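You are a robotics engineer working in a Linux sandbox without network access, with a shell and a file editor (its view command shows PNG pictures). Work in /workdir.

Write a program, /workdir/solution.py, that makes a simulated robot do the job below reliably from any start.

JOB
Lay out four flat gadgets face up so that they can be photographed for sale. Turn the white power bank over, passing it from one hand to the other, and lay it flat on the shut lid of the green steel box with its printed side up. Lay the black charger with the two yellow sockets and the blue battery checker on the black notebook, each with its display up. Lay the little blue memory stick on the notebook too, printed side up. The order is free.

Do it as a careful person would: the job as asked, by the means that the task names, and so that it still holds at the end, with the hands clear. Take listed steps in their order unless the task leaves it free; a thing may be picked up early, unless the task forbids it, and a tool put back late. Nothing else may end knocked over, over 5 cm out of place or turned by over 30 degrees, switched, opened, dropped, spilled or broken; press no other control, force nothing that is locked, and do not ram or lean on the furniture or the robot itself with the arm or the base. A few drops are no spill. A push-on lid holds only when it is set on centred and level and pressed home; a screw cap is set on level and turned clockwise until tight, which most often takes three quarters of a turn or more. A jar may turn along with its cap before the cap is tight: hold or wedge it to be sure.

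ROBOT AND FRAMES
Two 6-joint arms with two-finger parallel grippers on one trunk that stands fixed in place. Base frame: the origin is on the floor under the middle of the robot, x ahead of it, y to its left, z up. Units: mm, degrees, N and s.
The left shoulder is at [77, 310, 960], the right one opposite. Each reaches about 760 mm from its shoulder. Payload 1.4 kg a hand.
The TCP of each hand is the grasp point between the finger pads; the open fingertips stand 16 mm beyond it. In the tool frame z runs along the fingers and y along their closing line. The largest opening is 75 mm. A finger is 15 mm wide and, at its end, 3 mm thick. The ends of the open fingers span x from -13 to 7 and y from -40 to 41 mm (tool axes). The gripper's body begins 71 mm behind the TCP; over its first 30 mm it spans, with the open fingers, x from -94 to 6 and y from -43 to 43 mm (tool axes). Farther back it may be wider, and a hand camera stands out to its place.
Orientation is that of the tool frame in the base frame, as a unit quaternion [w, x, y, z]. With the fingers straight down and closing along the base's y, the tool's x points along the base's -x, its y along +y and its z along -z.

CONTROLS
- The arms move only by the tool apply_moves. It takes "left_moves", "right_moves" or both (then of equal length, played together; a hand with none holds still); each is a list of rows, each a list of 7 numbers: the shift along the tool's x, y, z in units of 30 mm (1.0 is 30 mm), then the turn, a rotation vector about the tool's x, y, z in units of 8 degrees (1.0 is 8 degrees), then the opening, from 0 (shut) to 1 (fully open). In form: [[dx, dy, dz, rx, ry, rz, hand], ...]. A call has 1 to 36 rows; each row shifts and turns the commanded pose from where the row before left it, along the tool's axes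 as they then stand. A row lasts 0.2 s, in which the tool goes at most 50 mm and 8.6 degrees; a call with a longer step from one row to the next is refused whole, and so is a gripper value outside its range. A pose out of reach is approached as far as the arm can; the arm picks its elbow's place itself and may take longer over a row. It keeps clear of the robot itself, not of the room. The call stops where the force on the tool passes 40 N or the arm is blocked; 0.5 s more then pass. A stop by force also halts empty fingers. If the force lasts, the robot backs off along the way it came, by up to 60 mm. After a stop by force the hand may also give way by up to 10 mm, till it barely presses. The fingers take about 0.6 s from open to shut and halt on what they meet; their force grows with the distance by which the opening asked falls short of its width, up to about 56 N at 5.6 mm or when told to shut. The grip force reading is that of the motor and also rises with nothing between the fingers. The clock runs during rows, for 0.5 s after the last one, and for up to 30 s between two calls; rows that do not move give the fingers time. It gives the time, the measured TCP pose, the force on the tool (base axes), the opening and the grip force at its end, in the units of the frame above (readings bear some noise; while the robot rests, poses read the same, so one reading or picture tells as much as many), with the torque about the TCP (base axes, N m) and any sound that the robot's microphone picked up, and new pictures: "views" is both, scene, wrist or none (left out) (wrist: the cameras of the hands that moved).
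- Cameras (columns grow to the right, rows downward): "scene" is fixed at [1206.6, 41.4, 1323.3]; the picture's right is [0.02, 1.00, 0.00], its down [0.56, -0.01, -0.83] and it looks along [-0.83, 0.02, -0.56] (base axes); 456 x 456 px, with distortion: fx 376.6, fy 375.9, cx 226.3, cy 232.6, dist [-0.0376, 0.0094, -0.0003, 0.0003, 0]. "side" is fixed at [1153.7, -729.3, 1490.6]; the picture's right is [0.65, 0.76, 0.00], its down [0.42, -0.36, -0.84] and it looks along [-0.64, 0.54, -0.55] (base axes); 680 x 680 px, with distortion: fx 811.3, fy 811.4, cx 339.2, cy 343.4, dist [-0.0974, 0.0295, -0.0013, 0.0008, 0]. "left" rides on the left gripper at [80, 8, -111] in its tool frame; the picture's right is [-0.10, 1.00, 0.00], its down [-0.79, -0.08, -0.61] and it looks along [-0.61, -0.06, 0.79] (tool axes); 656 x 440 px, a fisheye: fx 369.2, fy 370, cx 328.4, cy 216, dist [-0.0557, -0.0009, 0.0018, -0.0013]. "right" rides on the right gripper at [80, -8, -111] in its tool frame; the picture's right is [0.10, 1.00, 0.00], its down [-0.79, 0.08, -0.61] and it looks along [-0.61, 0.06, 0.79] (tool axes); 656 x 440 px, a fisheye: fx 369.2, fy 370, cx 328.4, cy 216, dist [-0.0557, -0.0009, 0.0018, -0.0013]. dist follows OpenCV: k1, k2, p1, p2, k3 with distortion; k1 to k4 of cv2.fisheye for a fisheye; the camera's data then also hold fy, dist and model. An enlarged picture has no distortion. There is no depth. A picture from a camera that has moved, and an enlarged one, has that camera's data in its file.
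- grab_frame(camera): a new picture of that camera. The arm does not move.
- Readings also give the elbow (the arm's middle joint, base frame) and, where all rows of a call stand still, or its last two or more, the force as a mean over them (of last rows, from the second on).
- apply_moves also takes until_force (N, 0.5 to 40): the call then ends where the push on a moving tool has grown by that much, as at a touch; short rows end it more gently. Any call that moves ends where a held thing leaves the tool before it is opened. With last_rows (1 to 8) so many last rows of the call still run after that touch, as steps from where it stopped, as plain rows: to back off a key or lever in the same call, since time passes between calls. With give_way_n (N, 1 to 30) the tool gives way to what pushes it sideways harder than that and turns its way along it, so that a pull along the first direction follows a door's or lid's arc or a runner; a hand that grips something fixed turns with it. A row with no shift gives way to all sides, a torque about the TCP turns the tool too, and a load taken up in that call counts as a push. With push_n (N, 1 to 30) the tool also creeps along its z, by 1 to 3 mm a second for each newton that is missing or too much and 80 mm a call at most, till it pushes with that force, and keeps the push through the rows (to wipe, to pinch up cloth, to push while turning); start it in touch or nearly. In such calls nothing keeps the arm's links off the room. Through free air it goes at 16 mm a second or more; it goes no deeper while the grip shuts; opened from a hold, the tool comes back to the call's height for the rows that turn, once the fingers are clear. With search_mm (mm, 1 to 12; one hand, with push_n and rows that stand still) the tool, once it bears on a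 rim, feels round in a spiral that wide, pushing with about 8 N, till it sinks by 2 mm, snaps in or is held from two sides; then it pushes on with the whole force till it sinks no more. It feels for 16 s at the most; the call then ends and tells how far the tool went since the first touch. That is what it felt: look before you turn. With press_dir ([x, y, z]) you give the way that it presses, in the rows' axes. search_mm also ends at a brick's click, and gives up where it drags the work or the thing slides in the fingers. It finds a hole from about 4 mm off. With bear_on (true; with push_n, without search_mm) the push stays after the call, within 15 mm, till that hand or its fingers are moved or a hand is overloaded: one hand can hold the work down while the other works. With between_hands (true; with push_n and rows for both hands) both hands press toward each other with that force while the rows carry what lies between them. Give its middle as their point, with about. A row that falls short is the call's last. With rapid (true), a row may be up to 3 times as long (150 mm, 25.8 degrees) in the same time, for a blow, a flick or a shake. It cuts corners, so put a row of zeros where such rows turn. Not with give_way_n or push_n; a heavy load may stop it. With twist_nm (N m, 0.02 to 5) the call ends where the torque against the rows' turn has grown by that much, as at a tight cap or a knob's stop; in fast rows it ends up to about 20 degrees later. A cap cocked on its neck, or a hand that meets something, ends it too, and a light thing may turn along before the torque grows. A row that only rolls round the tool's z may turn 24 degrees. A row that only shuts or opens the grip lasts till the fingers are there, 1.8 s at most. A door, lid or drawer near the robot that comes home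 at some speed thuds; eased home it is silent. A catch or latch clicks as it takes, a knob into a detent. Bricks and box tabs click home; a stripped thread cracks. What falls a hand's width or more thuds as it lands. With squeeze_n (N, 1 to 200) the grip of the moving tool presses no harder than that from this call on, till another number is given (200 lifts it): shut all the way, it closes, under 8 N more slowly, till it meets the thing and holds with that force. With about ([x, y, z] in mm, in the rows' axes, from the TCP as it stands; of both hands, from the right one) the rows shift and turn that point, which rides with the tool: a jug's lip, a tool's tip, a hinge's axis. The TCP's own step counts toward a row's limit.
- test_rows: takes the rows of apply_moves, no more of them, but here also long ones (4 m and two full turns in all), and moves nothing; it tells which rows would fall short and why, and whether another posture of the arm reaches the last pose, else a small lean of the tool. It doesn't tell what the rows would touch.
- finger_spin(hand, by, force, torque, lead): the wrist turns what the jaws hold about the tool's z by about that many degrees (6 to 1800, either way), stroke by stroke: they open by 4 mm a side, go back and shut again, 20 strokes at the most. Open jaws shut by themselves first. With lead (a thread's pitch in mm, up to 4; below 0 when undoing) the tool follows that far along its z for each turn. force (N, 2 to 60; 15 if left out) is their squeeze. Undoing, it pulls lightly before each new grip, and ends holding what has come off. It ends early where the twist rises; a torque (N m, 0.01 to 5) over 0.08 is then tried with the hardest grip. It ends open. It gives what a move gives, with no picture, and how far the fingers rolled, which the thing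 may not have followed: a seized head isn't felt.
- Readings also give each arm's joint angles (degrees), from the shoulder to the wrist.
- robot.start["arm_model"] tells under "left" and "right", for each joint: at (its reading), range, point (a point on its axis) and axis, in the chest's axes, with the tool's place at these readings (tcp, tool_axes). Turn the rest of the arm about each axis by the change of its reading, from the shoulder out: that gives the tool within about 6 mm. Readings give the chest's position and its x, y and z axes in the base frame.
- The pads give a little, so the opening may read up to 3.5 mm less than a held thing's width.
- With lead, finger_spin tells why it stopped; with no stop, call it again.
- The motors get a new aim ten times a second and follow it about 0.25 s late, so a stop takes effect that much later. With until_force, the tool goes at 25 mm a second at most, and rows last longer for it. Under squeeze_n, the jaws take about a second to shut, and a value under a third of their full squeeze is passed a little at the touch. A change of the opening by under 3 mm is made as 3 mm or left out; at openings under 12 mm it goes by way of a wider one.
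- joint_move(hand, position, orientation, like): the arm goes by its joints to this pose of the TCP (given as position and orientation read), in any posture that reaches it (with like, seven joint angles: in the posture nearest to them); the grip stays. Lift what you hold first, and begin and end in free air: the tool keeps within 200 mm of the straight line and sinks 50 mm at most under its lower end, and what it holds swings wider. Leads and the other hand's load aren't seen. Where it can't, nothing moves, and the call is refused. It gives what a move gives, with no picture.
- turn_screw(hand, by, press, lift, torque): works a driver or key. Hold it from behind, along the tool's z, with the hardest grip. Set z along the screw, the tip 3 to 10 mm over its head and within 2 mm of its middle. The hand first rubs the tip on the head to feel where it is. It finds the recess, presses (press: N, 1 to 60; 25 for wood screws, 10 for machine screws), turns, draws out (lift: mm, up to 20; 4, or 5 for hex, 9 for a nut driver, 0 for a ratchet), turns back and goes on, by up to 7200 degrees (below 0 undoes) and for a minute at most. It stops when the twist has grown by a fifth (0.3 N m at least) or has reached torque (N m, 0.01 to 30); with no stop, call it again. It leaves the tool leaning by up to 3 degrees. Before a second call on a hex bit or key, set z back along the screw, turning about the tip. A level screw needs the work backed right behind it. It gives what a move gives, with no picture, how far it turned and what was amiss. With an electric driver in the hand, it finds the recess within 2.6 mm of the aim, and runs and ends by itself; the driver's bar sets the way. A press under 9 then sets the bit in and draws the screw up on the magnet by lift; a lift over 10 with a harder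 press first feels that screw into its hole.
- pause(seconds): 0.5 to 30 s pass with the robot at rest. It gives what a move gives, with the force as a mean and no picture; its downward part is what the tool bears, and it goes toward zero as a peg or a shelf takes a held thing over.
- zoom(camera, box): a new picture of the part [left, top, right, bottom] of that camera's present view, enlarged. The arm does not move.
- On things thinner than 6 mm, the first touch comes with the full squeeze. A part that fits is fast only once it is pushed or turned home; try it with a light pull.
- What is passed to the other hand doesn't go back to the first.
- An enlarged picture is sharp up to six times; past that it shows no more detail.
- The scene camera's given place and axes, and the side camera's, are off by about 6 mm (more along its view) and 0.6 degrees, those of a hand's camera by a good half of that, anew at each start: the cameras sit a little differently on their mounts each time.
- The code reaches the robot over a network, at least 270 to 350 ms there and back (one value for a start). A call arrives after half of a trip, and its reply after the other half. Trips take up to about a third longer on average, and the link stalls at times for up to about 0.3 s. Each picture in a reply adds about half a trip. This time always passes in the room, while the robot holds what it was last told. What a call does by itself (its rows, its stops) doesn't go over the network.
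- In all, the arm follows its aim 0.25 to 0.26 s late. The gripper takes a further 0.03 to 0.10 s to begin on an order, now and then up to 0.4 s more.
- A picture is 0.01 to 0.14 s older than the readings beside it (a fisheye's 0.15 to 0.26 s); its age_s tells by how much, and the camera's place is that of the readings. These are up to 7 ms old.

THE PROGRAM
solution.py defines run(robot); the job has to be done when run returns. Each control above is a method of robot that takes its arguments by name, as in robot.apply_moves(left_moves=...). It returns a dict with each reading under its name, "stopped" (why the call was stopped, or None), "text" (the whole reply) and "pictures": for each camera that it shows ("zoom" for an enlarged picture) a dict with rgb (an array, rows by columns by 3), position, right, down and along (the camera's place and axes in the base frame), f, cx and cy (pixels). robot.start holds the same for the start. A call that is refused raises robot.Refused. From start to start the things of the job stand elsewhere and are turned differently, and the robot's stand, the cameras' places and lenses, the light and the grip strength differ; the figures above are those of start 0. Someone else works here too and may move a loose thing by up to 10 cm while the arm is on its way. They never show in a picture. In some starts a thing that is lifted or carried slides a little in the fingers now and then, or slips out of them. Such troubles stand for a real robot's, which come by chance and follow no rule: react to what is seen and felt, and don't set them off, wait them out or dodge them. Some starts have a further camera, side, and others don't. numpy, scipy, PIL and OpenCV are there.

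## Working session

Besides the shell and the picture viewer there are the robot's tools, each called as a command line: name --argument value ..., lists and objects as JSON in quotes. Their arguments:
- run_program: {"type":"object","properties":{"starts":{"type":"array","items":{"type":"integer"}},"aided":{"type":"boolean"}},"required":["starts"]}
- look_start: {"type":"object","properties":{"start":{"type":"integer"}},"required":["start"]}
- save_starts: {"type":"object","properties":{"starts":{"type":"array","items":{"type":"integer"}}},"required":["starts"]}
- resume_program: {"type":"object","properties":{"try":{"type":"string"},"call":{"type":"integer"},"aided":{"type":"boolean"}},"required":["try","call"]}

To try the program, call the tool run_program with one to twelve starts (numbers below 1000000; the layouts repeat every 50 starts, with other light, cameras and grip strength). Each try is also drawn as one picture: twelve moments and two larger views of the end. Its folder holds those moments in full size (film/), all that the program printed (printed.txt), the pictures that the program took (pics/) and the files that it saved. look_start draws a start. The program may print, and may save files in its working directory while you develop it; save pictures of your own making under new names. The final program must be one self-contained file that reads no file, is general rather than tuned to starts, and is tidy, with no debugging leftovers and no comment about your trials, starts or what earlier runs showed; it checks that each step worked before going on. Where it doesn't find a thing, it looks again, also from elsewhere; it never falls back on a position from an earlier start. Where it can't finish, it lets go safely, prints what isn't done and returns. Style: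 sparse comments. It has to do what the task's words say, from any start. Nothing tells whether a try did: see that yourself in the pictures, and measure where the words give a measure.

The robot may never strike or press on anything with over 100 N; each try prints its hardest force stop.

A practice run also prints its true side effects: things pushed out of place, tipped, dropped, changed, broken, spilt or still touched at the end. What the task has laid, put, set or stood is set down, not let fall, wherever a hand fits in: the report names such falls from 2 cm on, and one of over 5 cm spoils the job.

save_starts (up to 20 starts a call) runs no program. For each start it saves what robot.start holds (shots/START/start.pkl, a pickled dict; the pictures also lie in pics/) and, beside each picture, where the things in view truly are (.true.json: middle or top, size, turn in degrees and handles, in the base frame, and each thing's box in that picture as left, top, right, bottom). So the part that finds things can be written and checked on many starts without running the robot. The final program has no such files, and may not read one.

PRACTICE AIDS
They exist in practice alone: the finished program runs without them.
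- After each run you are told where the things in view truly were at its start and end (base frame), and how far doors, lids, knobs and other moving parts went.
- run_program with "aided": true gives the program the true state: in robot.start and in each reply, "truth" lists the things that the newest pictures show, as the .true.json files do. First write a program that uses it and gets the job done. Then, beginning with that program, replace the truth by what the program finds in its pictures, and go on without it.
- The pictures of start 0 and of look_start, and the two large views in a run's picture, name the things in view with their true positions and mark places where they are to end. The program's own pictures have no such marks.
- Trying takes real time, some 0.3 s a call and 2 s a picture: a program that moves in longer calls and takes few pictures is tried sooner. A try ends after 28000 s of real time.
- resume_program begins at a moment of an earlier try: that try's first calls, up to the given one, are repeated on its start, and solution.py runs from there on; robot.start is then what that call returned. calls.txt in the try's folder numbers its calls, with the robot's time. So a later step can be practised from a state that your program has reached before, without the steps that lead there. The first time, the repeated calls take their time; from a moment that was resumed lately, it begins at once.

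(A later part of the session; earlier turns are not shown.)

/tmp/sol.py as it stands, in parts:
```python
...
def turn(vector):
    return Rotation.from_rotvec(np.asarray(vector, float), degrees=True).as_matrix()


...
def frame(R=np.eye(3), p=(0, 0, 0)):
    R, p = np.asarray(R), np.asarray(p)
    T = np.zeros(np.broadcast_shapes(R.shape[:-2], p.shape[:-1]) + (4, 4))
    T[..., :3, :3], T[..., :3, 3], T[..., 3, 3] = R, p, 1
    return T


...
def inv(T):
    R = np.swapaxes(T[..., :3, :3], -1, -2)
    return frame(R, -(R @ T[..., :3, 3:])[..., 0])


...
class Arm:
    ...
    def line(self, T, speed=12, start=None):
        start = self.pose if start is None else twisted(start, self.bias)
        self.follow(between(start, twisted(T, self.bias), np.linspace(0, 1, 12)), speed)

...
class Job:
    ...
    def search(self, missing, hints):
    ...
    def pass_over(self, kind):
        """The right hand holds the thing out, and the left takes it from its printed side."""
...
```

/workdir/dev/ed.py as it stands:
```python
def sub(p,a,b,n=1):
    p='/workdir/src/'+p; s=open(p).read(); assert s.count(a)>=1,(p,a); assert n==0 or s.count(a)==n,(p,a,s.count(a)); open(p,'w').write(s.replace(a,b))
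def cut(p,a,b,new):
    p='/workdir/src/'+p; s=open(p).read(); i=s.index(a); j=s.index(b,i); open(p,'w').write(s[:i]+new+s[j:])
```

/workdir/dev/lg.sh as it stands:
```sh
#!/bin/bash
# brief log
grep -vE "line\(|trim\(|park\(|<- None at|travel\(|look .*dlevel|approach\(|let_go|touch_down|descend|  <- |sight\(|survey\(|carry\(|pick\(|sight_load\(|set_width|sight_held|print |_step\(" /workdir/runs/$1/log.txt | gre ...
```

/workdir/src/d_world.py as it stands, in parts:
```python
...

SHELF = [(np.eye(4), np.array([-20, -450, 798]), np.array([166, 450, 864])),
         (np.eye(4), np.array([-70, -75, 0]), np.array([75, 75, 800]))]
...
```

```bash
cd /workdir && grep -n -A45 "pass_over(" runs/018_start165/log.txt | cut -c1-220 | head -80; dev/lg.sh 018_start160 200 | head -120
```

```text
236: 126  199.9     pass_over(power bank)
237- 126  199.9       plan_pass(power bank, right, ([-28.8  -0.  -10.3] [ 52.6   0.  172.1]), left, <14.2 0.0 10.1 az-0.0 t-25.0 r0.0>) -> ([ 480. -140.  850.] [-89.4  11.8  11.8]) 
238- 126  199.9       travel(right, ([ 452.2 -150.3  857.5] [ 49.2 117.  107.9]))
239- 127  205.8         <- None at ([ 451.4 -150.5  857.6] [ 49.2 117.1 107.4]) w67.2 F[-0.2 -1.3  2. ]
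240- 127  205.8       trim(right, ([ 452.2 -150.3  857.5] [ 49.2 117.  107.9]), (5, 5, 5, 2, 2, 2), 2) -> None [-0.6  0.1  0.6 -0.2  0.3  0.3]
241- 127  205.8       travel(left, ([432.5 -54.5 862. ] [ -41.7  121.8 -115.7]), 75.00)
242- 128  210.2         <- None at ([433.3 -53.5 859.3] [ -41.7  121.9 -115.6]) w74.9 F[-0.9  2.   3.6]
243- 129  210.2       held [-9.4 -1.6 -3.3 -0.2  0.9  1. ] 0.62
244- 130  213.7       line(left, ([485.2 -87.8 849.4] [ -42.2  122.6 -116.7]), 12) -> None at ([486.  -87.8 849.3] [ -41.4  122.5 -116.6]) w74.9 F[-6.   2.3  4.7]
245- 130  213.7       trim(left, ([485.2 -87.8 849.4] [ -42.2  122.6 -116.7]), [6.  2.  5.  2.4 2.4 2.4], 1) -> None [ 0.7  0.1 -0.3 -0.1 -0.1 -0.5]
246- 131  213.7       held [-0.3  0.2  0.1 -0.2  0.1 -0.1] 0.58
247- 132  216.5       line(left, ([ 484.4 -109.7  849.5] [ -42.1  122.4 -117. ]), 8) -> None at ([ 485.3 -109.1  848. ] [ -41.6  122.5 -116.9]) w74.9 F[-3.   2.6  2.5]
248- 133  217.9         line(left, ([ 484.4 -109.7  849.5] [ -42.1  122.4 -117. ])) -> None at ([ 483.6 -109.7  848.2] [ -42.9  122.4 -116.6]) w74.9 F[ 5.3 -2.4 -6.2]
249- 134  219.3         line(left, ([ 484.4 -109.7  849.5] [ -42.1  122.4 -117. ])) -> None at ([ 484.3 -109.7  850.8] [ -42.2  122.4 -117.1]) w74.9 F[-1.4  0.1 -2.1]
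250- 135  220.7         line(left, ([ 484.4 -109.7  849.5] [ -42.1  122.4 -117. ])) -> None at ([ 484.2 -110.7  852.4] [ -41.8  121.9 -117.2]) w74.9 F[-4.6  2.8  3.7]
251- 136  222.1         line(left, ([ 484.4 -109.7  849.5] [ -42.1  122.4 -117. ])) -> None at ([ 484.4 -108.8  847. ] [ -42.3  122.7 -117.1]) w74.9 F[-3.3  1.7  3. ]
252- 136  222.1       trim(left, ([ 484.4 -109.7  849.5] [ -42.1  122.4 -117. ]), [3.  1.  2.5 1.2 1.2 1.2], 4) -> None [ 1.  -2.4  0.6  0.2 -0.2  0.2]
253- 137  222.1       held [ 1.8 -0.4  2.4  0.2 -0.7 -0. ] 0.60
254- 138  224.0       line(left, ([ 485.9 -107.2  849.5] [ -42.7  122.2 -116.1]), 8) -> None at ([ 485.3 -106.3  843.9] [ -43.1  122.6 -116. ]) w74.9 F[ 3.  -2.4 -3.7]
255- 139  225.4         line(left, ([ 485.9 -107.2  849.5] [ -42.7  122.2 -116.1])) -> None at ([ 485.7 -106.7  848.3] [ -43.   122.4 -116.1]) w74.9 F[ 2.  -2.5 -3.2]
256- 140  226.8         line(left, ([ 485.9 -107.2  849.5] [ -42.7  122.2 -116.1])) -> None at ([ 486.7 -107.   850.1] [ -42.9  122.3 -116. ]) w74.9 F[ 2.3 -1.5 -3.4]
257- 140  226.8       trim(left, ([ 485.9 -107.2  849.5] [ -42.7  122.2 -116.1]), [3.  1.  2.5 1.2 1.2 1.2], 4) -> None [ 0.6  0.7 -0.1  0.1  0.1  0.1]
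258- 141  226.8       held [ 0.1 -0.3  0.3 -0.2  0.8 -0.5] 0.61
259- 141  226.8       descend(left, ([ 486.1 -131.1  850.2] [ -41.5  122.1 -116.9]), [ 0.  1. -0.])
260- 142  229.5         line(left, ([ 486.1 -131.1  850.2] [ -41.5  122.1 -116.9]), 5) -> None at ([ 491.4 -125.6  854.5] [ -41.7  121.2 -116.3]) w74.9 F[-3.9  5.3  3.6]
261- 143  231.1         line(left, ([ 486.  -136.6  850.3] [ -41.5  122.1 -116.9]), 4, ([ 486.1 -131.1  850.2] [ -41.5  122.1 -116.9])) -> None at ([ 493.6 -129.3  853.1] [ -42.1  121.2 -116.5]) w74.9 F[-3.5  6.6  3.6]
262- 143  231.1         <- True at ([ 493.6 -129.3  853.1] [ -42.1  121.2 -116.5]) w74.9 F[-3.5  6.6  3.6]
263- 144  233.1       set_width(left, 0) -> None at ([ 493.4 -130.7  846.2] [ -43.7  122.1 -115.3]) w0.0 F[-3.4  4.9  0.9]
264- 144  233.1       !! pass_over: Setback the left hand's grip on the power bank missed
265- 144  233.1     !! bank_step: Setback the left hand's grip on the power bank missed
266- 144  233.1   recover()
267- 145  234.7     set_width(left, 12.00) -> None at ([ 493.7 -130.9  848.2] [ -43.3  121.6 -115.8]) w12.2 F[-1.7  3.3  1.7]
268- 146  236.7     line(left, ([ 481.3 -103.8  866.3] [ -43.3  121.6 -115.8])) -> None at ([ 479.3 -103.4  865.1] [ -42.9  121.7 -115.8]) w12.2 F[ 2.6 -3.5 -2.2]
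269- 146  236.7     travel(left, <225.0 300.0 975.0 az-0.0 t-8.0 r0.0>, 75.00)
270- 147  241.3       <- None at <224.4 300.1 974.6 az-0.2 t-7.9 r-0.2> w74.9 F[-1.2 -2.1 -1.3]
271- 147  241.3     set_aside(right, False)
272- 147  241.3       lay(right, [405.0 -75.0 728.0 y80.0], None, False)
273- 147  241.3         travel(right, <400.0 -103.4 766.3 az80.0 t-34.0 r0.0>)
274- 148  247.1           <- None at <398.0 -103.5 767.2 az80.2 t-33.9 r0.1> w67.2 F[-1.4  0.   1.4]
275- 149  247.1         look right dlevel [ 1.  -0.1 -0.1 -0.2]
276- 149  247.1         trim(right, <400.0 -103.4 766.3 az80.0 t-34.0 r0.0>, (6, 4, 6, 2, 2, 2), 1) -> None [ 0.5 -1.9  1.7  0.  -0.2  0. ]
277- 150  249.5         line(right, <400.0 -103.4 748.3 az80.0 t-34.0 r0.0>, 8) -> None at <397.7 -103.3 750.1 az80.3 t-33.8 r-0.1> w67.2 F[-1.8 -1.6  0.9]
278- 151  250.9           line(right, <400.0 -103.4 748.3 az80.0 t-34.0 r0.0>) -> None at <400.0 -103.5 748.4 az79.8 t-34.0 r-0.1> w67.2 F[-4.5 -1.   0.6]
279- 151  250.9         trim(right, <400.0 -103.4 748.3 az80.0 t-34.0 r0.0>, (3, 2, 3, 1.20, 1.20, 1.20), 3) -> None [-0.1 -0.   0.1 -0.1 -0.  -0.1]
280- 151  250.9         touch_down(right, <400.0 -103.4 738.3 az80.0 t-34.0 r0.0>, 5)
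281- 152  253.1           line(right, <400.0 -103.4 733.3 az80.0 t-34.0 r0.0>, 4, None) -> None at <399.0 -103.2 739.5 az79.7 t-33.7 r0.3> w67.2 F[-6.8 -2.5  9.9]
--
317: 174  283.3     pass_over(power bank)
318- 174  283.3       plan_pass(power bank, right, ([-27.7  -0.   -9.8] [ 31.3   0.  177.3]), left, <14.2 0.0 10.1 az-0.0 t-25.0 r0.0>) -> ([360.  20. 950.] [-89.4  11.8  11.8]) 
319- 174  283.3       travel(right, ([333.3  10.2 957.2] [ 37.5 124.7 119.1]))
320- 175  289.5         <- None at ([330.6  10.4 956.5] [ 37.5 125.3 118.7]) w67.5 F[-0.9  0.2  0. ]
321- 175  289.5       trim(right, ([333.3  10.2 957.2] [ 37.5 124.7 119.1]), (5, 5, 5, 2, 2, 2), 2) -> None [-2.4  1.3  0.6 -0.5 -0.1  0. ]
322- 175  289.5       travel(left, ([310.1 105.9 961.3] [ -42.3  121.6 -115.5]), 75.00)
323- 176  293.9         <- None at ([310.4 106.1 960.6] [ -42.2  121.5 -115.5]) w74.9 F[ 0.2  0.3 -0.7]
324- 177  293.9       held [-12.    1.5  -2.3  -0.1  -0.    1.5] 0.70
325- 178  296.7       line(left, ([358.7  74.1 946.4] [ -44.1  122.3 -115.7]), 12) -> None at ([359.5  74.6 946.7] [ -43.5  122.5 -115.4]) w74.9 F[-3.3  0.9  1.3]
326- 178  296.7       trim(left, ([358.7  74.1 946.4] [ -44.1  122.3 -115.7]), [6.  2.  5.  2.4 2.4 2.4], 1) -> None [ 0.8  0.5  0.2  0.1 -0.  -0.4]
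327- 179  296.7       held [ 1.6 -0.8 -0.4  0.1  0.   0.1] 0.69
328- 180  299.0       line(left, ([360.6  51.7 946.9] [ -44.2  122.5 -115.7]), 8) -> None at ([360.2  51.  945.8] [ -44.   122.4 -115.8]) w74.9 F[-3.7  2.1  3.8]
329- 181  300.4         line(left, ([360.6  51.7 946.9] [ -44.2  122.5 -115.7])) -> None at ([360.3  51.8 947.1] [ -44.3  122.6 -115.5]) w74.9 F[ 0.6 -0.5 -1.3]
330- 181  300.4       trim(left, ([360.6  51.7 946.9] [ -44.2  122.5 -115.7]), [3.  1.  2.5 1.2 1.2 1.2], 4) -> None [-0.3  0.2  0.3  0.1  0.1  0. ]
331- 182  300.4       held [ 1.2 -0.4  1.2 -0.  -0.   0. ] 0.67
332- 182  300.4       descend(left, ([361.9  28.9 947.1] [ -44.2  122.5 -115.7]), [-0.  1. -0.])
333- 183  303.1         line(left, ([361.9  28.9 947.1] [ -44.2  122.5 -115.7]), 5) -> None at ([360.7  31.2 943.7] [ -44.9  123.1 -115.4]) w74.9 F[-2.3  1.5  1.9]
334- 184  304.5         line(left, ([361.9  26.6 947.1] [ -44.2  122.5 -115.7]), 4, ([361.9  28.9 947.1] [ -44.2  122.5 -115.7])) -> None at ([361.1  28.6 944.2] [ -44.9  122.9 -115.4]) w74.9 F[-1.3  1.7  4.2]
335- 184  304.5         <- True at ([361.1  28.6 944.2] [ -44.9  122.9 -115.4]) w74.9 F[-1.3  1.7  4.2]
336- 185  306.1       set_width(left, 0) -> None at ([362.2  28.3 945.5] [ -44.5  122.8 -115.5]) w67.5 F[-0.3  1.1 -0.6]
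337- 186  307.5       line(left, ([362.2  28.3 945.5] [ -44.5  122.8 -115.5])) -> None at ([363.   28.7 947.3] [ -44.3  122.7 -115.5]) w67.5 F[-0.6  0.3 -8.2]
338- 187  309.1       set_width(right, 75.00) -> None at ([330.6  10.9 959.4] [ 37.1 124.6 119.3]) w74.9 F[-0.9 -1.6  0.2]
339- 188  312.1       line(right, ([317.6 -61.8 963.1] [ 37.1 124.6 119.3]), 9) -> None at ([313.8 -61.4 964.4] [ 36.9 124.9 119.1]) w74.9 F[ 3.8  1.5 -5.3]
340- 188  312.1       travel(right, <225.0 -300.0 975.0 az-0.0 t-8.0 r0.0>)
341- 189  316.7         <- None at <224.0 -299.2 975.8 az0.1 t-7.8 r-0.1> w74.9 F[-3.1  0.7 -2.7]
342- 189  316.7     lay(left, [373.5 304.0 802.0 y-0.2], box)
343- 189  316.7       travel(left, <388.4 304.0 839.5 az-0.2 t-25.0 r0.0>)
344- 190  321.4         <- None at <387.1 305.3 838.9 az0.0 t-24.9 r0.1> w67.5 F[ 1.1 -0.2  0.4]
345- 191  321.4       look left dlevel [-0.3  0.2 -0.  -0.1]
346- 191  321.4       follow_support(left, box)
347- 192  321.4         settle box [373.4 299.0 756.5 y-0.2] -> ([374.4 298.8 756.5 y0.0], 0.87)
348- 192  321.4         <- [0.0 0.0 0.0 y0.0] 
349- 192  321.4       trim(left, <388.4 304.0 839.5 az-0.2 t-25.0 r0.0>, (6, 4, 6, 2, 2, 2), 1) -> None [-1.6 -2.1 -0.2  0.3 -0.1  0. ]
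8 register(left)
9 settle checker [252.8 -131.7 729.0 y-89.8] -> ([249.5 -131.0 729.0 y-89.4], 1.01)
9 settle charger [255.4 -274.4 736.5 y171.4] -> ([239.7 -226.5 736.5 y168.6], 0.22)
9 settle memory stick [374.8 -292.9 724.5 y4.5] -> ([374.4 -296.3 724.5 y4.8], 0.28)
9 register(right)
10 settle checker [252.8 -131.7 729.0 y-89.8] -> ([246.5 -128.0 729.0 y-89.4], 1.07)
10 settle charger [255.4 -274.4 736.5 y171.4] -> ([249.9 -270.8 736.5 y170.8], 1.16)
10 settle memory stick [374.8 -292.9 724.5 y4.5] -> ([369.7 -290.3 724.5 y4.5], 0.90)
12 plan_gadget((left, right), (charger, checker, memory stick)) -> Carry(charger,right,cost 2.7,to [434.3 -20.9 749.5 y-96.4],grasp <-30.0 0.0 6.5 az180.0 t-0.0 r0.0>,notebook) 
14 settle charger [255.4 -274.4 736.5 y171.4] -> ([253.9 -272.7 736.5 y170.8], 1.18)
16 settle charger [255.4 -274.4 736.5 y170.8] -> ([255.0 -274.1 736.5 y170.8], 1.17)
20 lay(right, [434.3 -20.9 749.5 y-96.4], notebook)
22 follow_support(right, notebook)
23 settle notebook [488.6 -21.0 726.5 y-6.4] -> ([489.1 -21.0 726.5 y-6.2], 0.88)
34 register(left)
35 settle checker [252.8 -131.7 729.0 y-89.8] -> ([253.0 -131.7 729.0 y-89.4], 0.93)
35 settle charger [432.0 -21.4 749.5 y-95.8] -> ([433.9 -22.4 749.5 y-96.2], 0.99)
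35 settle memory stick [374.8 -292.9 724.5 y4.5] -> ([378.1 -297.5 724.5 y3.6], 0.26)
37 plan_gadget((left, right), (checker, memory stick)) -> Carry(checker,left,cost 0.3,to [527.3 -1.0 742.0 y-6.4],grasp <-5.5 0.0 10.2 az-0.0 t-20.0 r0.0>,notebook) 
39 settle checker [252.8 -131.7 729.0 y-89.8] -> ([244.8 -131.3 729.0 y-89.4], 1.13)
41 settle checker [252.8 -131.7 729.0 y-89.4] -> ([252.0 -132.0 729.0 y-89.4], 1.14)
45 lay(left, [527.3 -1.0 742.0 y-6.4], notebook)
47 follow_support(left, notebook)
48 settle notebook [488.9 -20.9 726.5 y-6.4] -> ([489.2 -20.8 726.5 y-6.4], 0.79)
62 register(left)
63 settle checker [527.8 -3.6 742.0 y-6.0] -> ([525.8 -3.4 742.0 y-8.6], 0.74)
63 settle charger [432.0 -21.4 749.5 y-95.8] -> ([432.0 -21.2 749.5 y-95.4], 1.00)
63 settle memory stick [374.5 -292.9 724.5 y4.2] -> ([376.2 -295.4 724.5 y8.3], 0.30)
65 plan_gadget((left, right), (memory stick)) -> Carry(memory stick,right,cost 0.0,to [501.4 -70.5 737.5 y-6.4],grasp <-4.9 0.0 13.1 az-0.0 t-10.0 r0.0>,notebook) 
67 settle memory stick [374.5 -292.9 724.5 y4.2] -> ([373.9 -294.5 724.5 y5.6], 1.00)
69 settle memory stick [374.5 -292.9 724.5 y5.6] -> ([373.7 -294.0 724.5 y2.2], 1.00)
71 settle memory stick [374.5 -292.9 724.5 y2.2] -> ([373.6 -294.1 724.5 y0.8], 0.98)
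75 lay(right, [501.4 -70.5 737.5 y-6.4], notebook)
77 follow_support(right, notebook)
78 settle notebook [488.9 -20.8 726.5 y-6.4] -> ([489.2 -20.6 726.5 y-6.4], 0.86)
91 plan_slide((right), power bank) -> (right, <384.5 135.6 752.6 az-60.0 t10.0 r0.0>, [-20. -10.   0.]) 
91 slide(power bank, right, <384.5 135.6 752.6 az-60.0 t10.0 r0.0>, [-20. -10.   0.])
93 settle power bank [383.2 137.8 728.0 y-2.8] -> ([378.9 141.3 728.0 y-2.8], 0.98)
95 settle power bank [383.2 137.8 728.0 y-2.8] -> ([382.8 138.9 728.0 y-2.8], 0.95)
110 plan_slide((right), power bank) -> (right, <366.7 134.1 752.6 az-60.0 t10.0 r0.0>, [-20. -10.   0.]) 
110 slide(power bank, right, <366.7 134.1 752.6 az-60.0 t10.0 r0.0>, [-20. -10.   0.])
112 settle power bank [365.4 136.3 728.0 y-2.8] -> ([365.1 136.3 728.0 y-2.9], 0.97)
114 settle power bank [365.4 136.3 728.0 y-2.9] -> ([365.0 137.0 728.0 y-2.9], 0.95)
128 plan_slide((right), power bank) -> (right, <349.7 134.1 752.6 az-45.0 t10.0 r0.0>, [ 20. -10.   0.]) 
128 slide(power bank, right, <349.7 134.1 752.6 az-45.0 t10.0 r0.0>, [ 20. -10.   0.])
130 settle power bank [347.8 135.9 728.0 y-3.7] -> ([347.6 135.5 728.0 y-3.8], 0.97)
132 settle power bank [347.8 135.9 728.0 y-3.8] -> ([347.5 136.7 728.0 y-3.8], 0.94)
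146 plan_slide((right), power bank) -> (right, <363.6 133.0 752.6 az-60.0 t10.0 r0.0>, [-20. -10.   0.]) 
146 slide(power bank, right, <363.6 133.0 752.6 az-60.0 t10.0 r0.0>, [-20. -10.   0.])
148 settle power bank [362.3 135.2 728.0 y-2.8] -> ([362.7 135.7 728.0 y-2.9], 0.98)
150 settle power bank [362.3 135.2 728.0 y-2.9] -> ([362.0 135.7 728.0 y-2.8], 0.94)
167 settle power bank [343.2 132.9 728.0 y-2.7] -> ([342.8 131.0 728.0 y-2.8], 0.93)
173 settle power bank [343.2 132.9 728.0 y-2.8] -> ([345.1 132.6 728.0 y-2.8], 0.91)
179 settle power bank [343.2 132.9 728.0 y-2.8] -> ([344.1 133.3 728.0 y-2.8], 0.90)
185 settle power bank [343.2 132.9 728.0 y-2.8] -> ([344.1 133.0 728.0 y-2.7], 0.90)
191 settle power bank [343.2 132.9 728.0 y-2.7] -> ([344.4 132.6 728.0 y-2.7], 0.88)
196 settle power bank [343.2 132.9 728.0 y-2.7] -> ([344.4 132.6 728.0 y-2.7], 0.97)
202 settle power bank [343.2 132.9 728.0 y-2.7] -> ([342.0 133.3 728.0 y-2.8], 0.92)
208 settle power bank [343.2 132.9 728.0 y-2.8] -> ([341.8 133.1 728.0 y-2.8], 0.90)
214 settle power bank [343.2 132.9 728.0 y-2.8] -> ([342.8 132.6 728.0 y-2.8], 0.90)
220 settle power bank [343.2 132.9 728.0 y-2.8] -> ([342.7 133.1 728.0 y-2.8], 0.90)
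220 recover()
231 plan_slide((right), power bank) -> (right, <344.5 130.7 752.6 az-60.0 t10.0 r0.0>, [ 30. -10.   0.]) 
231 slide(power bank, right, <344.5 130.7 752.6 az-60.0 t10.0 r0.0>, [ 30. -10.   0.])
233 settle power bank [343.1 132.9 728.0 y-2.7] -> ([343.3 134.3 728.0 y-2.6], 0.98)
238 settle power bank [343.1 132.9 728.0 y-2.6] -> ([342.8 133.9 728.0 y-2.6], 0.94)
252 plan_slide((right), power bank) -> (right, <365.8 133.7 752.6 az-60.0 t10.0 r0.0>, [ 20. -20.   0.]) 
252 slide(power bank, right, <365.8 133.7 752.6 az-60.0 t10.0 r0.0>, [ 20. -20.   0.])
254 settle power bank [364.5 136.0 728.0 y-1.1] -> ([364.3 135.8 728.0 y-1.1], 0.98)
259 settle power bank [364.5 136.0 728.0 y-1.1] -> ([364.4 136.8 728.0 y-1.1], 0.95)
276 settle power bank [376.8 130.1 728.0 y1.6] -> ([376.8 129.1 728.0 y1.4], 0.96)
282 settle power bank [376.8 130.1 728.0 y1.4] -> ([377.0 130.2 728.0 y1.4], 0.85)
285 settle power bank [376.8 130.1 728.0 y1.4] -> ([377.9 129.5 728.0 y1.4], 0.87)
288 settle power bank [376.8 130.1 728.0 y1.4] -> ([377.5 130.4 728.0 y1.4], 0.87)
293 pass_over(power bank)
293 plan_pass(power bank, right, ([-25.1  -0.   -8.3] [ 52.6   0.  172.1]), left, <14.2 0.0 10.1 az-0.0 t-25.0 r0.0>) -> ([ 480. -140.  870.] [-89.4  11.8  11.8]) 
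298 held [-1.8 -3.1  8.1  0.1 -1.  -0.2] 0.69
300 held [ 0.   2.1  1.6  0.   0.5 -1.4] 0.62
302 held [ 0.7  0.8 -1.3  0.2 -0.1 -0.4] 0.61
308 lay(left, [373.7 301.9 802.0 y-0.2], box)
310 follow_support(left, box)
311 settle box [373.7 296.9 756.5 y-0.2] -> ([374.9 294.9 756.5 y0.1], 0.88)
324 recover()
324 run() -> None 
324 cpu 37
```

```bash
cd /workdir && cat > dev/ps.py <<'EOF'
from lib import *
import re
def P(s):
    v=[float(x) for x in re.findall(r'-?\d+\.?\d*',s)]; return frame(turn(v[3:6]),v[:3])
pat=r'(\(\[[^\]]*\] \[[^\]]*\]\))'
for run in sorted(glob.glob('/workdir/runs/0[12]*')):
    if not os.path.exists(run+'/log.txt'): continue
    L=open(run+'/log.txt').read().split('\n')
    for i,l in enumerate(L):
        m=re.search(r'descend\(left, '+pat,l)
        if not m: continue
        T=P(m[1]); j=max(k for k in range(i) if 'pass_over(' in L[k])
        lines=[k for k in range(j,i) if 'line(left' in L[k]]
        errs=[]
        for k in lines[1:]+[i+1]:
            ms=re.findall(pat,L[k]); a,b=P(ms[0]),P(ms[-1]); errs.append((inv(a)@b)[1,3])
        print(run[-12:].replace('start',''),' '.join('%5.1f'%e for e in errs[:-1]).ljust(62),'| %5.1f'%errs[-1], 'MISS' if any('!!' in x for x in L[i:i+7]) else '')
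EOF
cd dev && python3 ps.py
```

```text
017_152   2.2  -0.9                                                    |   0.5 
017_153   0.7                                                          |  -0.5 
017_155   0.5                                                          |   0.4 
017_159  -0.3   1.7   0.4                                              |   0.2 
018_151   0.8                                                          |   1.2 
018_156  -0.2                                                          |  -2.5 
018_158   1.5  -0.1                                                    |   0.3 
018_160   0.3                                                          |   0.7 
018_161   2.3   0.0                                                    |  -1.8 
018_162   0.1                                                          |   1.0 
018_163  -1.4   0.4                                                    |   0.5 
018_164   0.8   2.4   0.8   1.2  -2.8  -1.8   1.3  -0.3                |  -0.3 
018_165   1.2   1.5  -1.2  -2.7   2.4   5.5   1.2  -0.8                |  -5.6 MISS
018_165   1.2  -0.1                                                    |   3.6 
018_166   0.2                                                          |  -0.1 
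018_167   1.3   0.4   0.1                                              |  -0.2 
018_168   1.0                                                          |   1.6 
```

```bash
cd /workdir && grep -A32 " 91 .*slide(power" runs/018_start160/log.txt | cut -c1-200 | tail -24; grep -h -E "^ *[0-9]+ +[0-9.]+ +(slide\(|  <- None box)" runs/01[5-8]*/log.txt | grep -B1 -A1 "slide(" | grep -v "^--" | sed -E 's/.*(bank\[[^]]*\]).*/\1/; s/.*slide\(power bank, //' | head -70; grep -m3 -i "out of reach" -r runs/018_start160/*.txt | cut -c1-600
```

```text
  94  148.3         trim(right, <384.5 135.6 759.6 az-60.0 t10.0 r0.0>, [3.  3.  3.  1.5 1.5 1.5], 4) -> None [ 0.2  1.2 -1.1 -0.6  0.2  0. ]
  94  148.3         sight(right, power bank, True)
  95  148.3           look right dlevel [-0.6 -0.   0.  -0. ]
  95  148.3           settle power bank [383.2 137.8 728.0 y-2.8] -> ([382.8 138.9 728.0 y-2.8], 0.95)
  95  148.3           <- 0.00 [383.2 137.8 728.0 y-2.8] hand <383.3 133.8 757.9 az-59.9 t9.7 r-0.6> res [-0.  -3.1 -1.2 -0.1  0.  -0. ]
  95  148.3         <- <384.5 135.6 752.6 az-60.0 t10.0 r0.0> 
  95  148.3       touch_down(right, <384.5 135.6 752.6 az-60.0 t10.0 r0.0>, 24)
  96  152.0         line(right, <384.5 135.6 728.6 az-60.0 t10.0 r0.0>, 4, None) -> None at <384.1 137.4 750.3 az-60.0 t10.8 r-0.0> w34.5 F[-1.4 -4.4  8. ]
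  96  152.0         <- <384.5 135.6 728.6 az-60.0 t10.0 r0.0> at <384.1 137.4 750.3 az-60.0 t10.8 r-0.0> w34.5 F[-1.4 -4.4  8. ]
  97  154.0       line(right, <364.5 125.6 728.6 az-60.0 t10.0 r0.0>, 6, <384.5 135.6 728.6 az-60.0 t10.0 r0.0>) -> None at <382.4 138.1 752.9 az-60.9 t12.3 r4.0> w34.2 F[6.2 2.8 3.9]
  98  156.1       line(right, <346.2 114.8 728.6 az-60.0 t10.0 r0.0>, 6, <364.5 125.6 728.6 az-60.0 t10.0 r0.0>) -> None at <366.9 134.3 753.9 az-61.0 t12.9 r5.5> w33.9 F[7.4 5.6 2.2]
  99  157.7       line(right, <343.3 107.9 728.6 az-60.0 t10.0 r0.0>, 6, <346.2 114.8 728.6 az-60.0 t10.0 r0.0>) -> None at <360.9 128.7 753.5 az-60.9 t13.1 r5.2> w34.2 F[4.7 4.7 2.6]
 100  160.4       line(right, <360.9 128.7 753.5 az-60.0 t10.0 r0.0>, 6, <343.3 107.9 728.6 az-60.0 t10.0 r0.0>) -> None at <361.5 128.2 753.7 az-60.5 t10.7 r-0.3> w34.2 F[-6.  -8.2  1.8]
 101  162.5       line(right, <360.9 128.7 788.5 az-60.0 t10.0 r0.0>, 9, <360.9 128.7 753.5 az-60.0 t10.0 r0.0>) -> None at <361.0 127.3 787.6 az-60.3 t10.5 r-0.7> w34.2 F[-0.2  0.  -2. ]
 101  162.5   survey()
 101  162.5     park()
 101  162.5       travel(right, <225.0 -300.0 975.0 az-0.0 t-8.0 r0.0>, 75.00)
 102  166.5         <- None at <225.7 -301.0 975.4 az-0.2 t-7.8 r-0.2> w75.1 F[ 0.3  1.1 -0.3]
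 109  166.5     print power bank True 0.002
 110  166.5     print memory stick True 0.232
 110  166.5     <- None box[373.7 297.0 756.5 y-0.2] notebook[488.9 -20.8 726.5 y-6.4] bank[365.4 136.3 728.0 y-2.8] checker[527.8 -3.6 742.0 y-6.0] charger[432.0 -21.4 749.5 y-95.8] stick[501.7 -75.6
 110  166.5   bank_step()
 110  166.5     plan_slide((right), power bank) -> (right, <366.7 134.1 752.6 az-60.0 t10.0 r0.0>, [-20. -10.   0.]) 
 110  166.5     slide(power bank, right, <366.7 134.1 752.6 az-60.0 t10.0 r0.0>, [-20. -10.   0.])
bank[475.9 119.1 728.0 y15.1]
right, <473.7 111.0 752.1 az75.0 t-34.0 r0.0>, [  0. -40.   0.])
bank[475.6 87.9 728.0 y20.1]
bank[381.2 92.7 728.0 y-2.8]
right, <381.2 92.7 752.0 az-45.0 t-0.0 r0.0>, [-60.   0.   0.])
bank[318.9 96.4 728.0 y-3.0]
right, <318.9 96.4 752.0 az-45.0 t-0.0 r0.0>, [ 10. -20.   0.])
bank[331.2 86.5 728.0 y-1.1]
bank[375.3 41.9 728.0 y-2.8]
right, <375.3 41.9 752.0 az-60.0 t-0.0 r0.0>, [-20. -20.   0.])
bank[358.7 28.0 728.0 y-3.2]
bank[356.2 26.2 728.0 y-3.1]
right, <356.2 26.2 752.0 az-60.0 t-0.0 r0.0>, [ 30. -30.   0.])
bank[389.4 2.0 728.0 y-2.3]
bank[423.2 59.4 728.0 y17.0]
right, <423.2 59.4 752.0 az-60.0 t-0.0 r0.0>, [  0. -30.   0.])
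bank[427.0 40.5 728.0 y19.6]
bank[430.1 94.5 728.0 y170.5]
right, <431.4 92.3 752.6 az-60.0 t10.0 r0.0>, [  0. -30.   0.])
bank[427.2 73.4 728.0 y-180.0]
bank[427.7 120.1 728.0 y168.2]
right, <429.9 112.0 752.1 az105.0 t-34.0 r0.0>, [-60. -50.   0.])
bank[375.7 78.6 728.0 y169.6]
bank[429.0 95.1 728.0 y-2.8]
right, <424.0 93.7 752.7 az15.0 t-20.0 r0.0>, [-20. -20.   0.])
bank[413.3 76.2 728.0 y-3.8]
bank[428.5 141.1 728.0 y-2.7]
right, <422.6 137.7 752.5 az30.0 t-27.0 r0.0>, [-20. -10.   0.])
bank[421.8 139.8 728.0 y-4.2]
right, <415.9 136.4 752.5 az30.0 t-27.0 r0.0>, [-30. -10.   0.])
bank[404.6 136.9 728.0 y-5.7]
right, <401.0 133.3 752.7 az45.0 t-20.0 r0.0>, [-60. -10.   0.])
bank[357.8 133.6 728.0 y-3.6]
bank[475.2 43.6 728.0 y-2.8]
right, <475.9 41.1 752.6 az-75.0 t10.0 r0.0>, [-20. -20.   0.])
bank[459.5 33.8 728.0 y-2.6]
bank[478.7 145.7 728.0 y-2.7]
right, <472.8 139.8 752.1 az45.0 t-34.0 r0.0>, [-20. -40.   0.])
bank[470.4 119.8 728.0 y172.0]
bank[381.5 46.7 728.0 y-3.1]
right, <381.5 46.7 752.0 az-60.0 t-0.0 r0.0>, [-20. -20.   0.])
bank[307.8 21.2 728.0 y-2.5]
right, <307.8 21.2 752.0 az30.0 t-0.0 r0.0>, [50.  0.  0.])
bank[352.4 22.7 728.0 y-3.2]
bank[420.8 48.2 728.0 y-2.7]
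right, <420.8 48.2 752.0 az-60.0 t-0.0 r0.0>, [-10. -20.   0.])
bank[414.1 37.1 728.0 y-2.4]
bank[477.0 97.0 728.0 y-2.8]
right, <470.4 95.2 752.5 az15.0 t-27.0 r0.0>, [-20. -20.   0.])
bank[466.9 83.7 728.0 y-3.7]
bank[483.8 93.9 728.0 y-2.8]
right, <480.2 90.2 752.7 az45.0 t-20.0 r0.0>, [-20. -20.   0.])
bank[472.8 85.7 728.0 y-1.7]
bank[377.8 97.1 728.0 y-2.9]
right, <377.8 97.1 752.0 az-60.0 t-0.0 r0.0>, [-20. -20.   0.])
bank[359.5 81.8 728.0 y-2.8]
bank[402.2 -58.8 728.0 y-59.5]
left, <473.2 219.6 752.0 az-75.0 t-0.0 r0.0>, [-150.  -90.    0.])
left, <425.6 177.2 752.0 az15.0 t-0.0 r0.0>, [-30. -50.   0.])
bank[424.5 95.1 728.0 y-2.8]
bank[424.5 95.1 728.0 y-2.8]
right, <419.4 95.1 752.7 az-0.0 t-20.0 r0.0>, [-20. -20.   0.])
bank[409.9 77.8 728.0 y-3.8]
bank[429.2 44.5 728.0 y-2.8]
right, <429.2 44.5 752.0 az-60.0 t-0.0 r0.0>, [-20. -20.   0.])
bank[408.3 27.8 728.0 y-3.0]
bank[377.8 97.1 728.0 y-2.9]
right, <377.8 97.1 752.0 az-45.0 t-0.0 r0.0>, [-20. -20.   0.])
bank[359.0 82.5 728.0 y-3.5]
bank[431.8 140.6 728.0 y-2.8]
```

```bash
cd /workdir && ls runs/018_start160 runs/02*; grep -r -h -i -o ".\{200\}out of reach.\{300\}" runs/019* runs/02* runs/018_start160 --include=*.txt | head -3; sed -n 165,175p runs/018_start160/calls.txt | cut -c1-300
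```

```text
runs/018_start160:
calls.txt
film
film.png
held.pkl
log.txt
looks.pkl
pics
printed.txt
rec.pkl
solution.py

runs/020_start160:
calls.txt
film
film.png
pics
printed.txt
solution.py

runs/021_start160:
calls.txt
film
film.png
printed.txt
solution.py
165 257.7 s zoom
166 262.5 s apply_moves
167 262.8 s grab_frame
168 265.3 s apply_moves
169 267.2 s apply_moves
170 269.0 s apply_moves
171 270.9 s apply_moves
172 272.6 s apply_moves
173 272.9 s grab_frame
174 275.5 s apply_moves
175 277.2 s apply_moves
```

```bash
cd /workdir && cat runs/020_start160/printed.txt | cut -c1-900 | head -30; cat runs/021_start160/printed.txt | cut -c1-500 | head -30; cat runs/020_start160/solution.py | tail -30
```

```text
[295.9 153.4 807.1] right hand would fall short: row 1, 2 (row 1: the arm would meet the robot's body; short by 11.0 mm and 0.0 degrees; another posture of the arm reaches the last pose)
-20 [294.7, 151.6, 794.4] [-1.3, -2.2, 1.6] [-0.04, 0.08, 0.04] ["right hand out of reach, approached as far as the arm can: row 1 (row 1: the arm would meet the robot's body; short by 7.0 mm and 0.0 degrees)", "right joints allow a turn about the tool's z of: [50.0, -50.0]"]
-20 [294.8, 151.6, 794.4] [-0.5, -0.6, 1.4] [-0.02, 0.07, 0.04] ["right hand out of reach, approached as far as the arm can: row 1 (row 1: the arm would meet the robot's body; short by 21.0 mm and 0.0 degrees)", "right joints allow a turn about the tool's z of: [50.0, -50.0]"]
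-10 [294.8, 151.5, 794.3] [-0.9, -0.6, 1.0] [-0.05, 0.08, 0.01] ["right hand out of reach, approached as far as the arm can: row 1 (row 1: the arm would meet the robot's body; short by 11.0 mm and 0.0 degrees)", "right joints allow a turn about the tool's z of: [50.0, -50.0]"]
50 [292.3, 145.1, 827.4] [0.9, 0.4, -2.8] [0.08, 0.01, 0.02] ["right joints allow a turn about the tool's z of: [50.0, 0.0]"]
-50 745 0 0 x 260.0 gap -14.0 [  80.    0. -111.   28.] z 856.0
-50 745 0 20 x 304.0 gap -3.0 [  80.    0. -111.   28.] z 822.0
-50 745 0 40 x 319.0 gap 0.0 [  80.    0. -111.   28.] z 779.0
-50 745 -50 15 x 264.0 gap 2.0 [  80.    0. -111.   28.] z 832.0
-50 745 50 15 x 250.0 gap -12.0 [  80.    0. -111.   28.] z 832.0
-50 745 90 0 x 230.0 gap -0.0 [-30.   51.5 -58.   13. ] z 803.0
-300 745 0 0 x 260.0 gap -14.0 [  80.    0. -111.   28.] z 856.0
-300 745 0 20 x 302.0 gap -5.0 [  80.    0. -111.   28.] z 822.0
-300 745 0 40 x 317.0 gap -1.0 [  80.    0. -111.   28.] z 779.0
-300 745 -50 15 x 264.0 gap 2.0 [  80.    0. -111.   28.] z 832.0
-300 745 50 15 x 248.0 gap -14.0 [  80.    0. -111.   28.] z 832.0
-300 745 90 0 x 230.0 gap -0.0 [-30.   51.5 -58.   13. ] z 803.0
130 745 0 0 other 1 at pose from this posture
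130 745 0 20 x 304.0 gap -3.0 [  80.    0. -111.   28.] z 822.0
130 745 0 40 x 321.0 gap 2.0 [  80.    0. -111.   28.] z 779.0
130 745 -50 15 other 1 at pose from this posture
130 745 50 15 x 249.0 gap -13.0 [  80.    0. -111.   28.] z 832.0
130 745 90 0 other 1 at pose from this posture
130 745 0 -20 other 1 nd (1 is at the shoulder)
-150 790 0 20 x 196.0 gap -25.0 [  80.    0. -111.   28.] z 867.0
-150 790 0 40 x 323.0 gap -4.0 [  80.    0. -111.   28.] z 824.0
-150 790 -50 15 x 226.0 gap -15.0 [  80.    0. -111.   28.] z 877.0
-150 790 50 15 x 227.0 gap -15.0 [  80.    0. -111.   28.] z 877.0
-150 790 90 0 x 230.0 gap -0.0 [-30.   51.5 -58.   13. ] z 848.0
            self.gadget_step([kind for kind in ready if kind in GADGETS])
        elif ready:
            self.bank_step()
        return any(self.tries[GOALS[kind]] < MOST_TRIES for kind in todo)

    def run(self):
        for _ in range(MOST_STEPS):
            try:
                if not self.step():
                    break
            except Setback as setback:
                self.note(setback)
                self.recover()
            self.tries[self.subject] += 1
        self.recover()
        flaws = [*filter(None, map(self.flaw, GOALS)), *(f"the {k.name} lies face down" for k in GOALS if not self.face_up[k])]
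        print("Not done: " + "; ".join(dict.fromkeys(flaws)) if flaws else "Done: all four things lie in their places.")


def run(robot):
    Job(robot).run()

def run(robot):
    np.set_printoptions(precision=1, suppress=True, linewidth=200)
    P = read_pose(robot.start, "right")
    rows = rows_between(np.array([P, shifted(P, [8, 0, -50])]), 1.0)
    print(P[:3, 3], robot.test_rows(right_moves=rows)["text"][:400])
    for d in (-20, -20, -10, 50):
        r = robot.apply_moves(right_moves=rows_between(np.array([P, shifted(P, [0, 0, d])]), 1.0))
        print(d, r["right_position"], r["right_force"], r["right_torque"], [l for l in r["text"].split("\n") if not l.startswith(("left_", "right_", "chest", "time"))])
```

```bash
cd /workdir/dev && ls ../shots | tr '\n' ' '; python3 p3.py $(seq 0 29) > /tmp/p3_before.txt; python3 - <<'EOF'
from ed import *
sub('d_world.py','np.array([166, 450, 864])','np.array([176, 450, 864])')
EOF
python3 p3.py $(seq 0 29) > /tmp/p3_after.txt; diff <(sed 's/ [0-9.]*s$//' /tmp/p3_before.txt) <(sed 's/ [0-9.]*s$//' /tmp/p3_after.txt)
```

```text
0 1 10 11 12 13 14 15 16 17 18 19 2 20 21 22 23 24 25 26 27 28 29 3 4 5 6 7 8 9 4c4
< 3 | mem r t27 c2.2 e40 i17 | che r t-10 c1.8 e47 i14 | cha r t34 c1.2 e32 i18
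---
> 3 | cha r t-20 c2.7 e46 i16 | che l t34 c2.5 e30 i19 | mem r t27 c0.7 e31 i17
6c6
< 5 | cha r t-10 c0.0 e44 i19 | che r t0 c0.0 e64 i17 | mem r t0 c0.0 e51 i17
---
> 5 | mem r t0 c0.1 e67 i23 | che r t-10 c0.1 e41 i20 | cha r t-10 c0.0 e37 i17
9c9
< 8 | che r t27 c9.8 e33 i11 | mem r t20 c7.8 e35 i16 | cha r t40 c7.4 e28 i6
---
> 8 | che r t27 c12.0 e27 i7 | cha r t40 c7.0 e28 i6 | mem r t20 c0.9 e35 i16
11,13c11,13
< 10 | cha r t0 c3.8 e31 i13 | che l t20 c0.3 e35 i19 | mem r t10 c0.0 e46 i17
< 11 | che r t27 c7.7 e40 i14 | mem r t27 c7.0 e32 i15 | cha r t0 c6.5 e84 RELAY | cha l t34 c1.5 e38 i13
< 12 | cha r t-10 c2.2 e35 i22 | mem r t10 c2.2 e73 i16 | che r t0 c2.6 e73 i14
---
> 10 | mem r t0 c5.1 e34 i16 | che r t0 c5.0 e47 i19 | cha r t-20 c5.0 e54 i10
> 11 | che r t27 c7.7 e40 i14 | mem r t27 c7.0 e32 i15 | cha r t0 c6.5 e87 RELAY | cha l t34 c1.5 e38 i13
> 12 | cha r t-10 c2.8 e35 i22 | mem r t10 c2.6 e73 i16 | che r t10 c2.9 e76 i14
15,16c15,16
< 14 | che r t0 c0.3 e55 i18 | mem r t10 c0.3 e34 i17 | cha r t20 c0.2 e35 i17
< 15 | mem r t20 c3.3 e36 i17 | che r t-10 c3.0 e43 i14 | cha r t34 c1.2 e36 i17
---
> 14 | che r t0 c0.3 e56 i18 | mem r t10 c0.3 e34 i17 | cha r t20 c0.2 e35 i17
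> 15 | mem r t20 c9.0 e36 i17 | che r t0 c8.7 e42 i14 | cha l t40 c9.4 e29 i11
22c22
< 21 | mem r t10 c1.6 e32 i16 | che r t20 c1.5 e45 i14 | cha r t27 c1.1 e29 i18
---
> 21 | mem r t10 c1.8 e32 i16 | che r t20 c1.8 e45 i14 | cha r t27 c1.4 e29 i18
25c25
< 24 | cha r t10 c1.9 e38 i19 | mem r t20 c1.9 e39 i17 | che l t20 c1.7 e33 i17
---
> 24 | mem r t0 c2.4 e37 i17 | che l t10 c2.5 e56 i14 | cha l t27 c0.6 e40 i18Traceback (most recent call last):
  File "/workdir/dev/p3.py", line 14, in <module>
    w,arms=mk(s); out='%d'%s; t0=time.time(); im=np.zeros((660,980,3),np.uint8)
           ~~^^^
  File "/workdir/dev/p3.py", line 6, in mk
    for k in KINDS: T=truepose(th,k); w.poses[k]=flat(*T[:2,3],TABLE+k.size[2]/2,yaw_of(T))
                      ~~~~~~~~^^^^^^
  File "/workdir/dev/lib.py", line 11, in truepose
    t=th[NAMES[k]]; return flat(*t['centre'],t['yaw']+(90 if k in(BANK,NOTEBOOK) else 0))@frame(p={STICK:(-6,0,0),NOTEBOOK:(0,-3.5,0),BOX:(0,7,0)}.get(k,(0,0,0)))
      ~~^^^^^^^^^^
KeyError: 'green steel battery box'
Traceback (most recent call last):
  File "/workdir/dev/p3.py", line 14, in <module>
    w,arms=mk(s); out='%d'%s; t0=time.time(); im=np.zeros((660,980,3),np.uint8)
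           ~~^^^
  File "/workdir/dev/p3.py", line 6, in mk
    for k in KINDS: T=truepose(th,k); w.poses[k]=flat(*T[:2,3],TABLE+k.size[2]/2,yaw_of(T))
                      ~~~~~~~~^^^^^^
  File "/workdir/dev/lib.py", line 11, in truepose
    t=th[NAMES[k]]; return flat(*t['centre'],t['yaw']+(90 if k in(BANK,NOTEBOOK) else 0))@frame(p={STICK:(-6,0,0),NOTEBOOK:(0,-3.5,0),BOX:(0,7,0)}.get(k,(0,0,0)))
      ~~^^^^^^^^^^
KeyError: 'green steel battery box'
```

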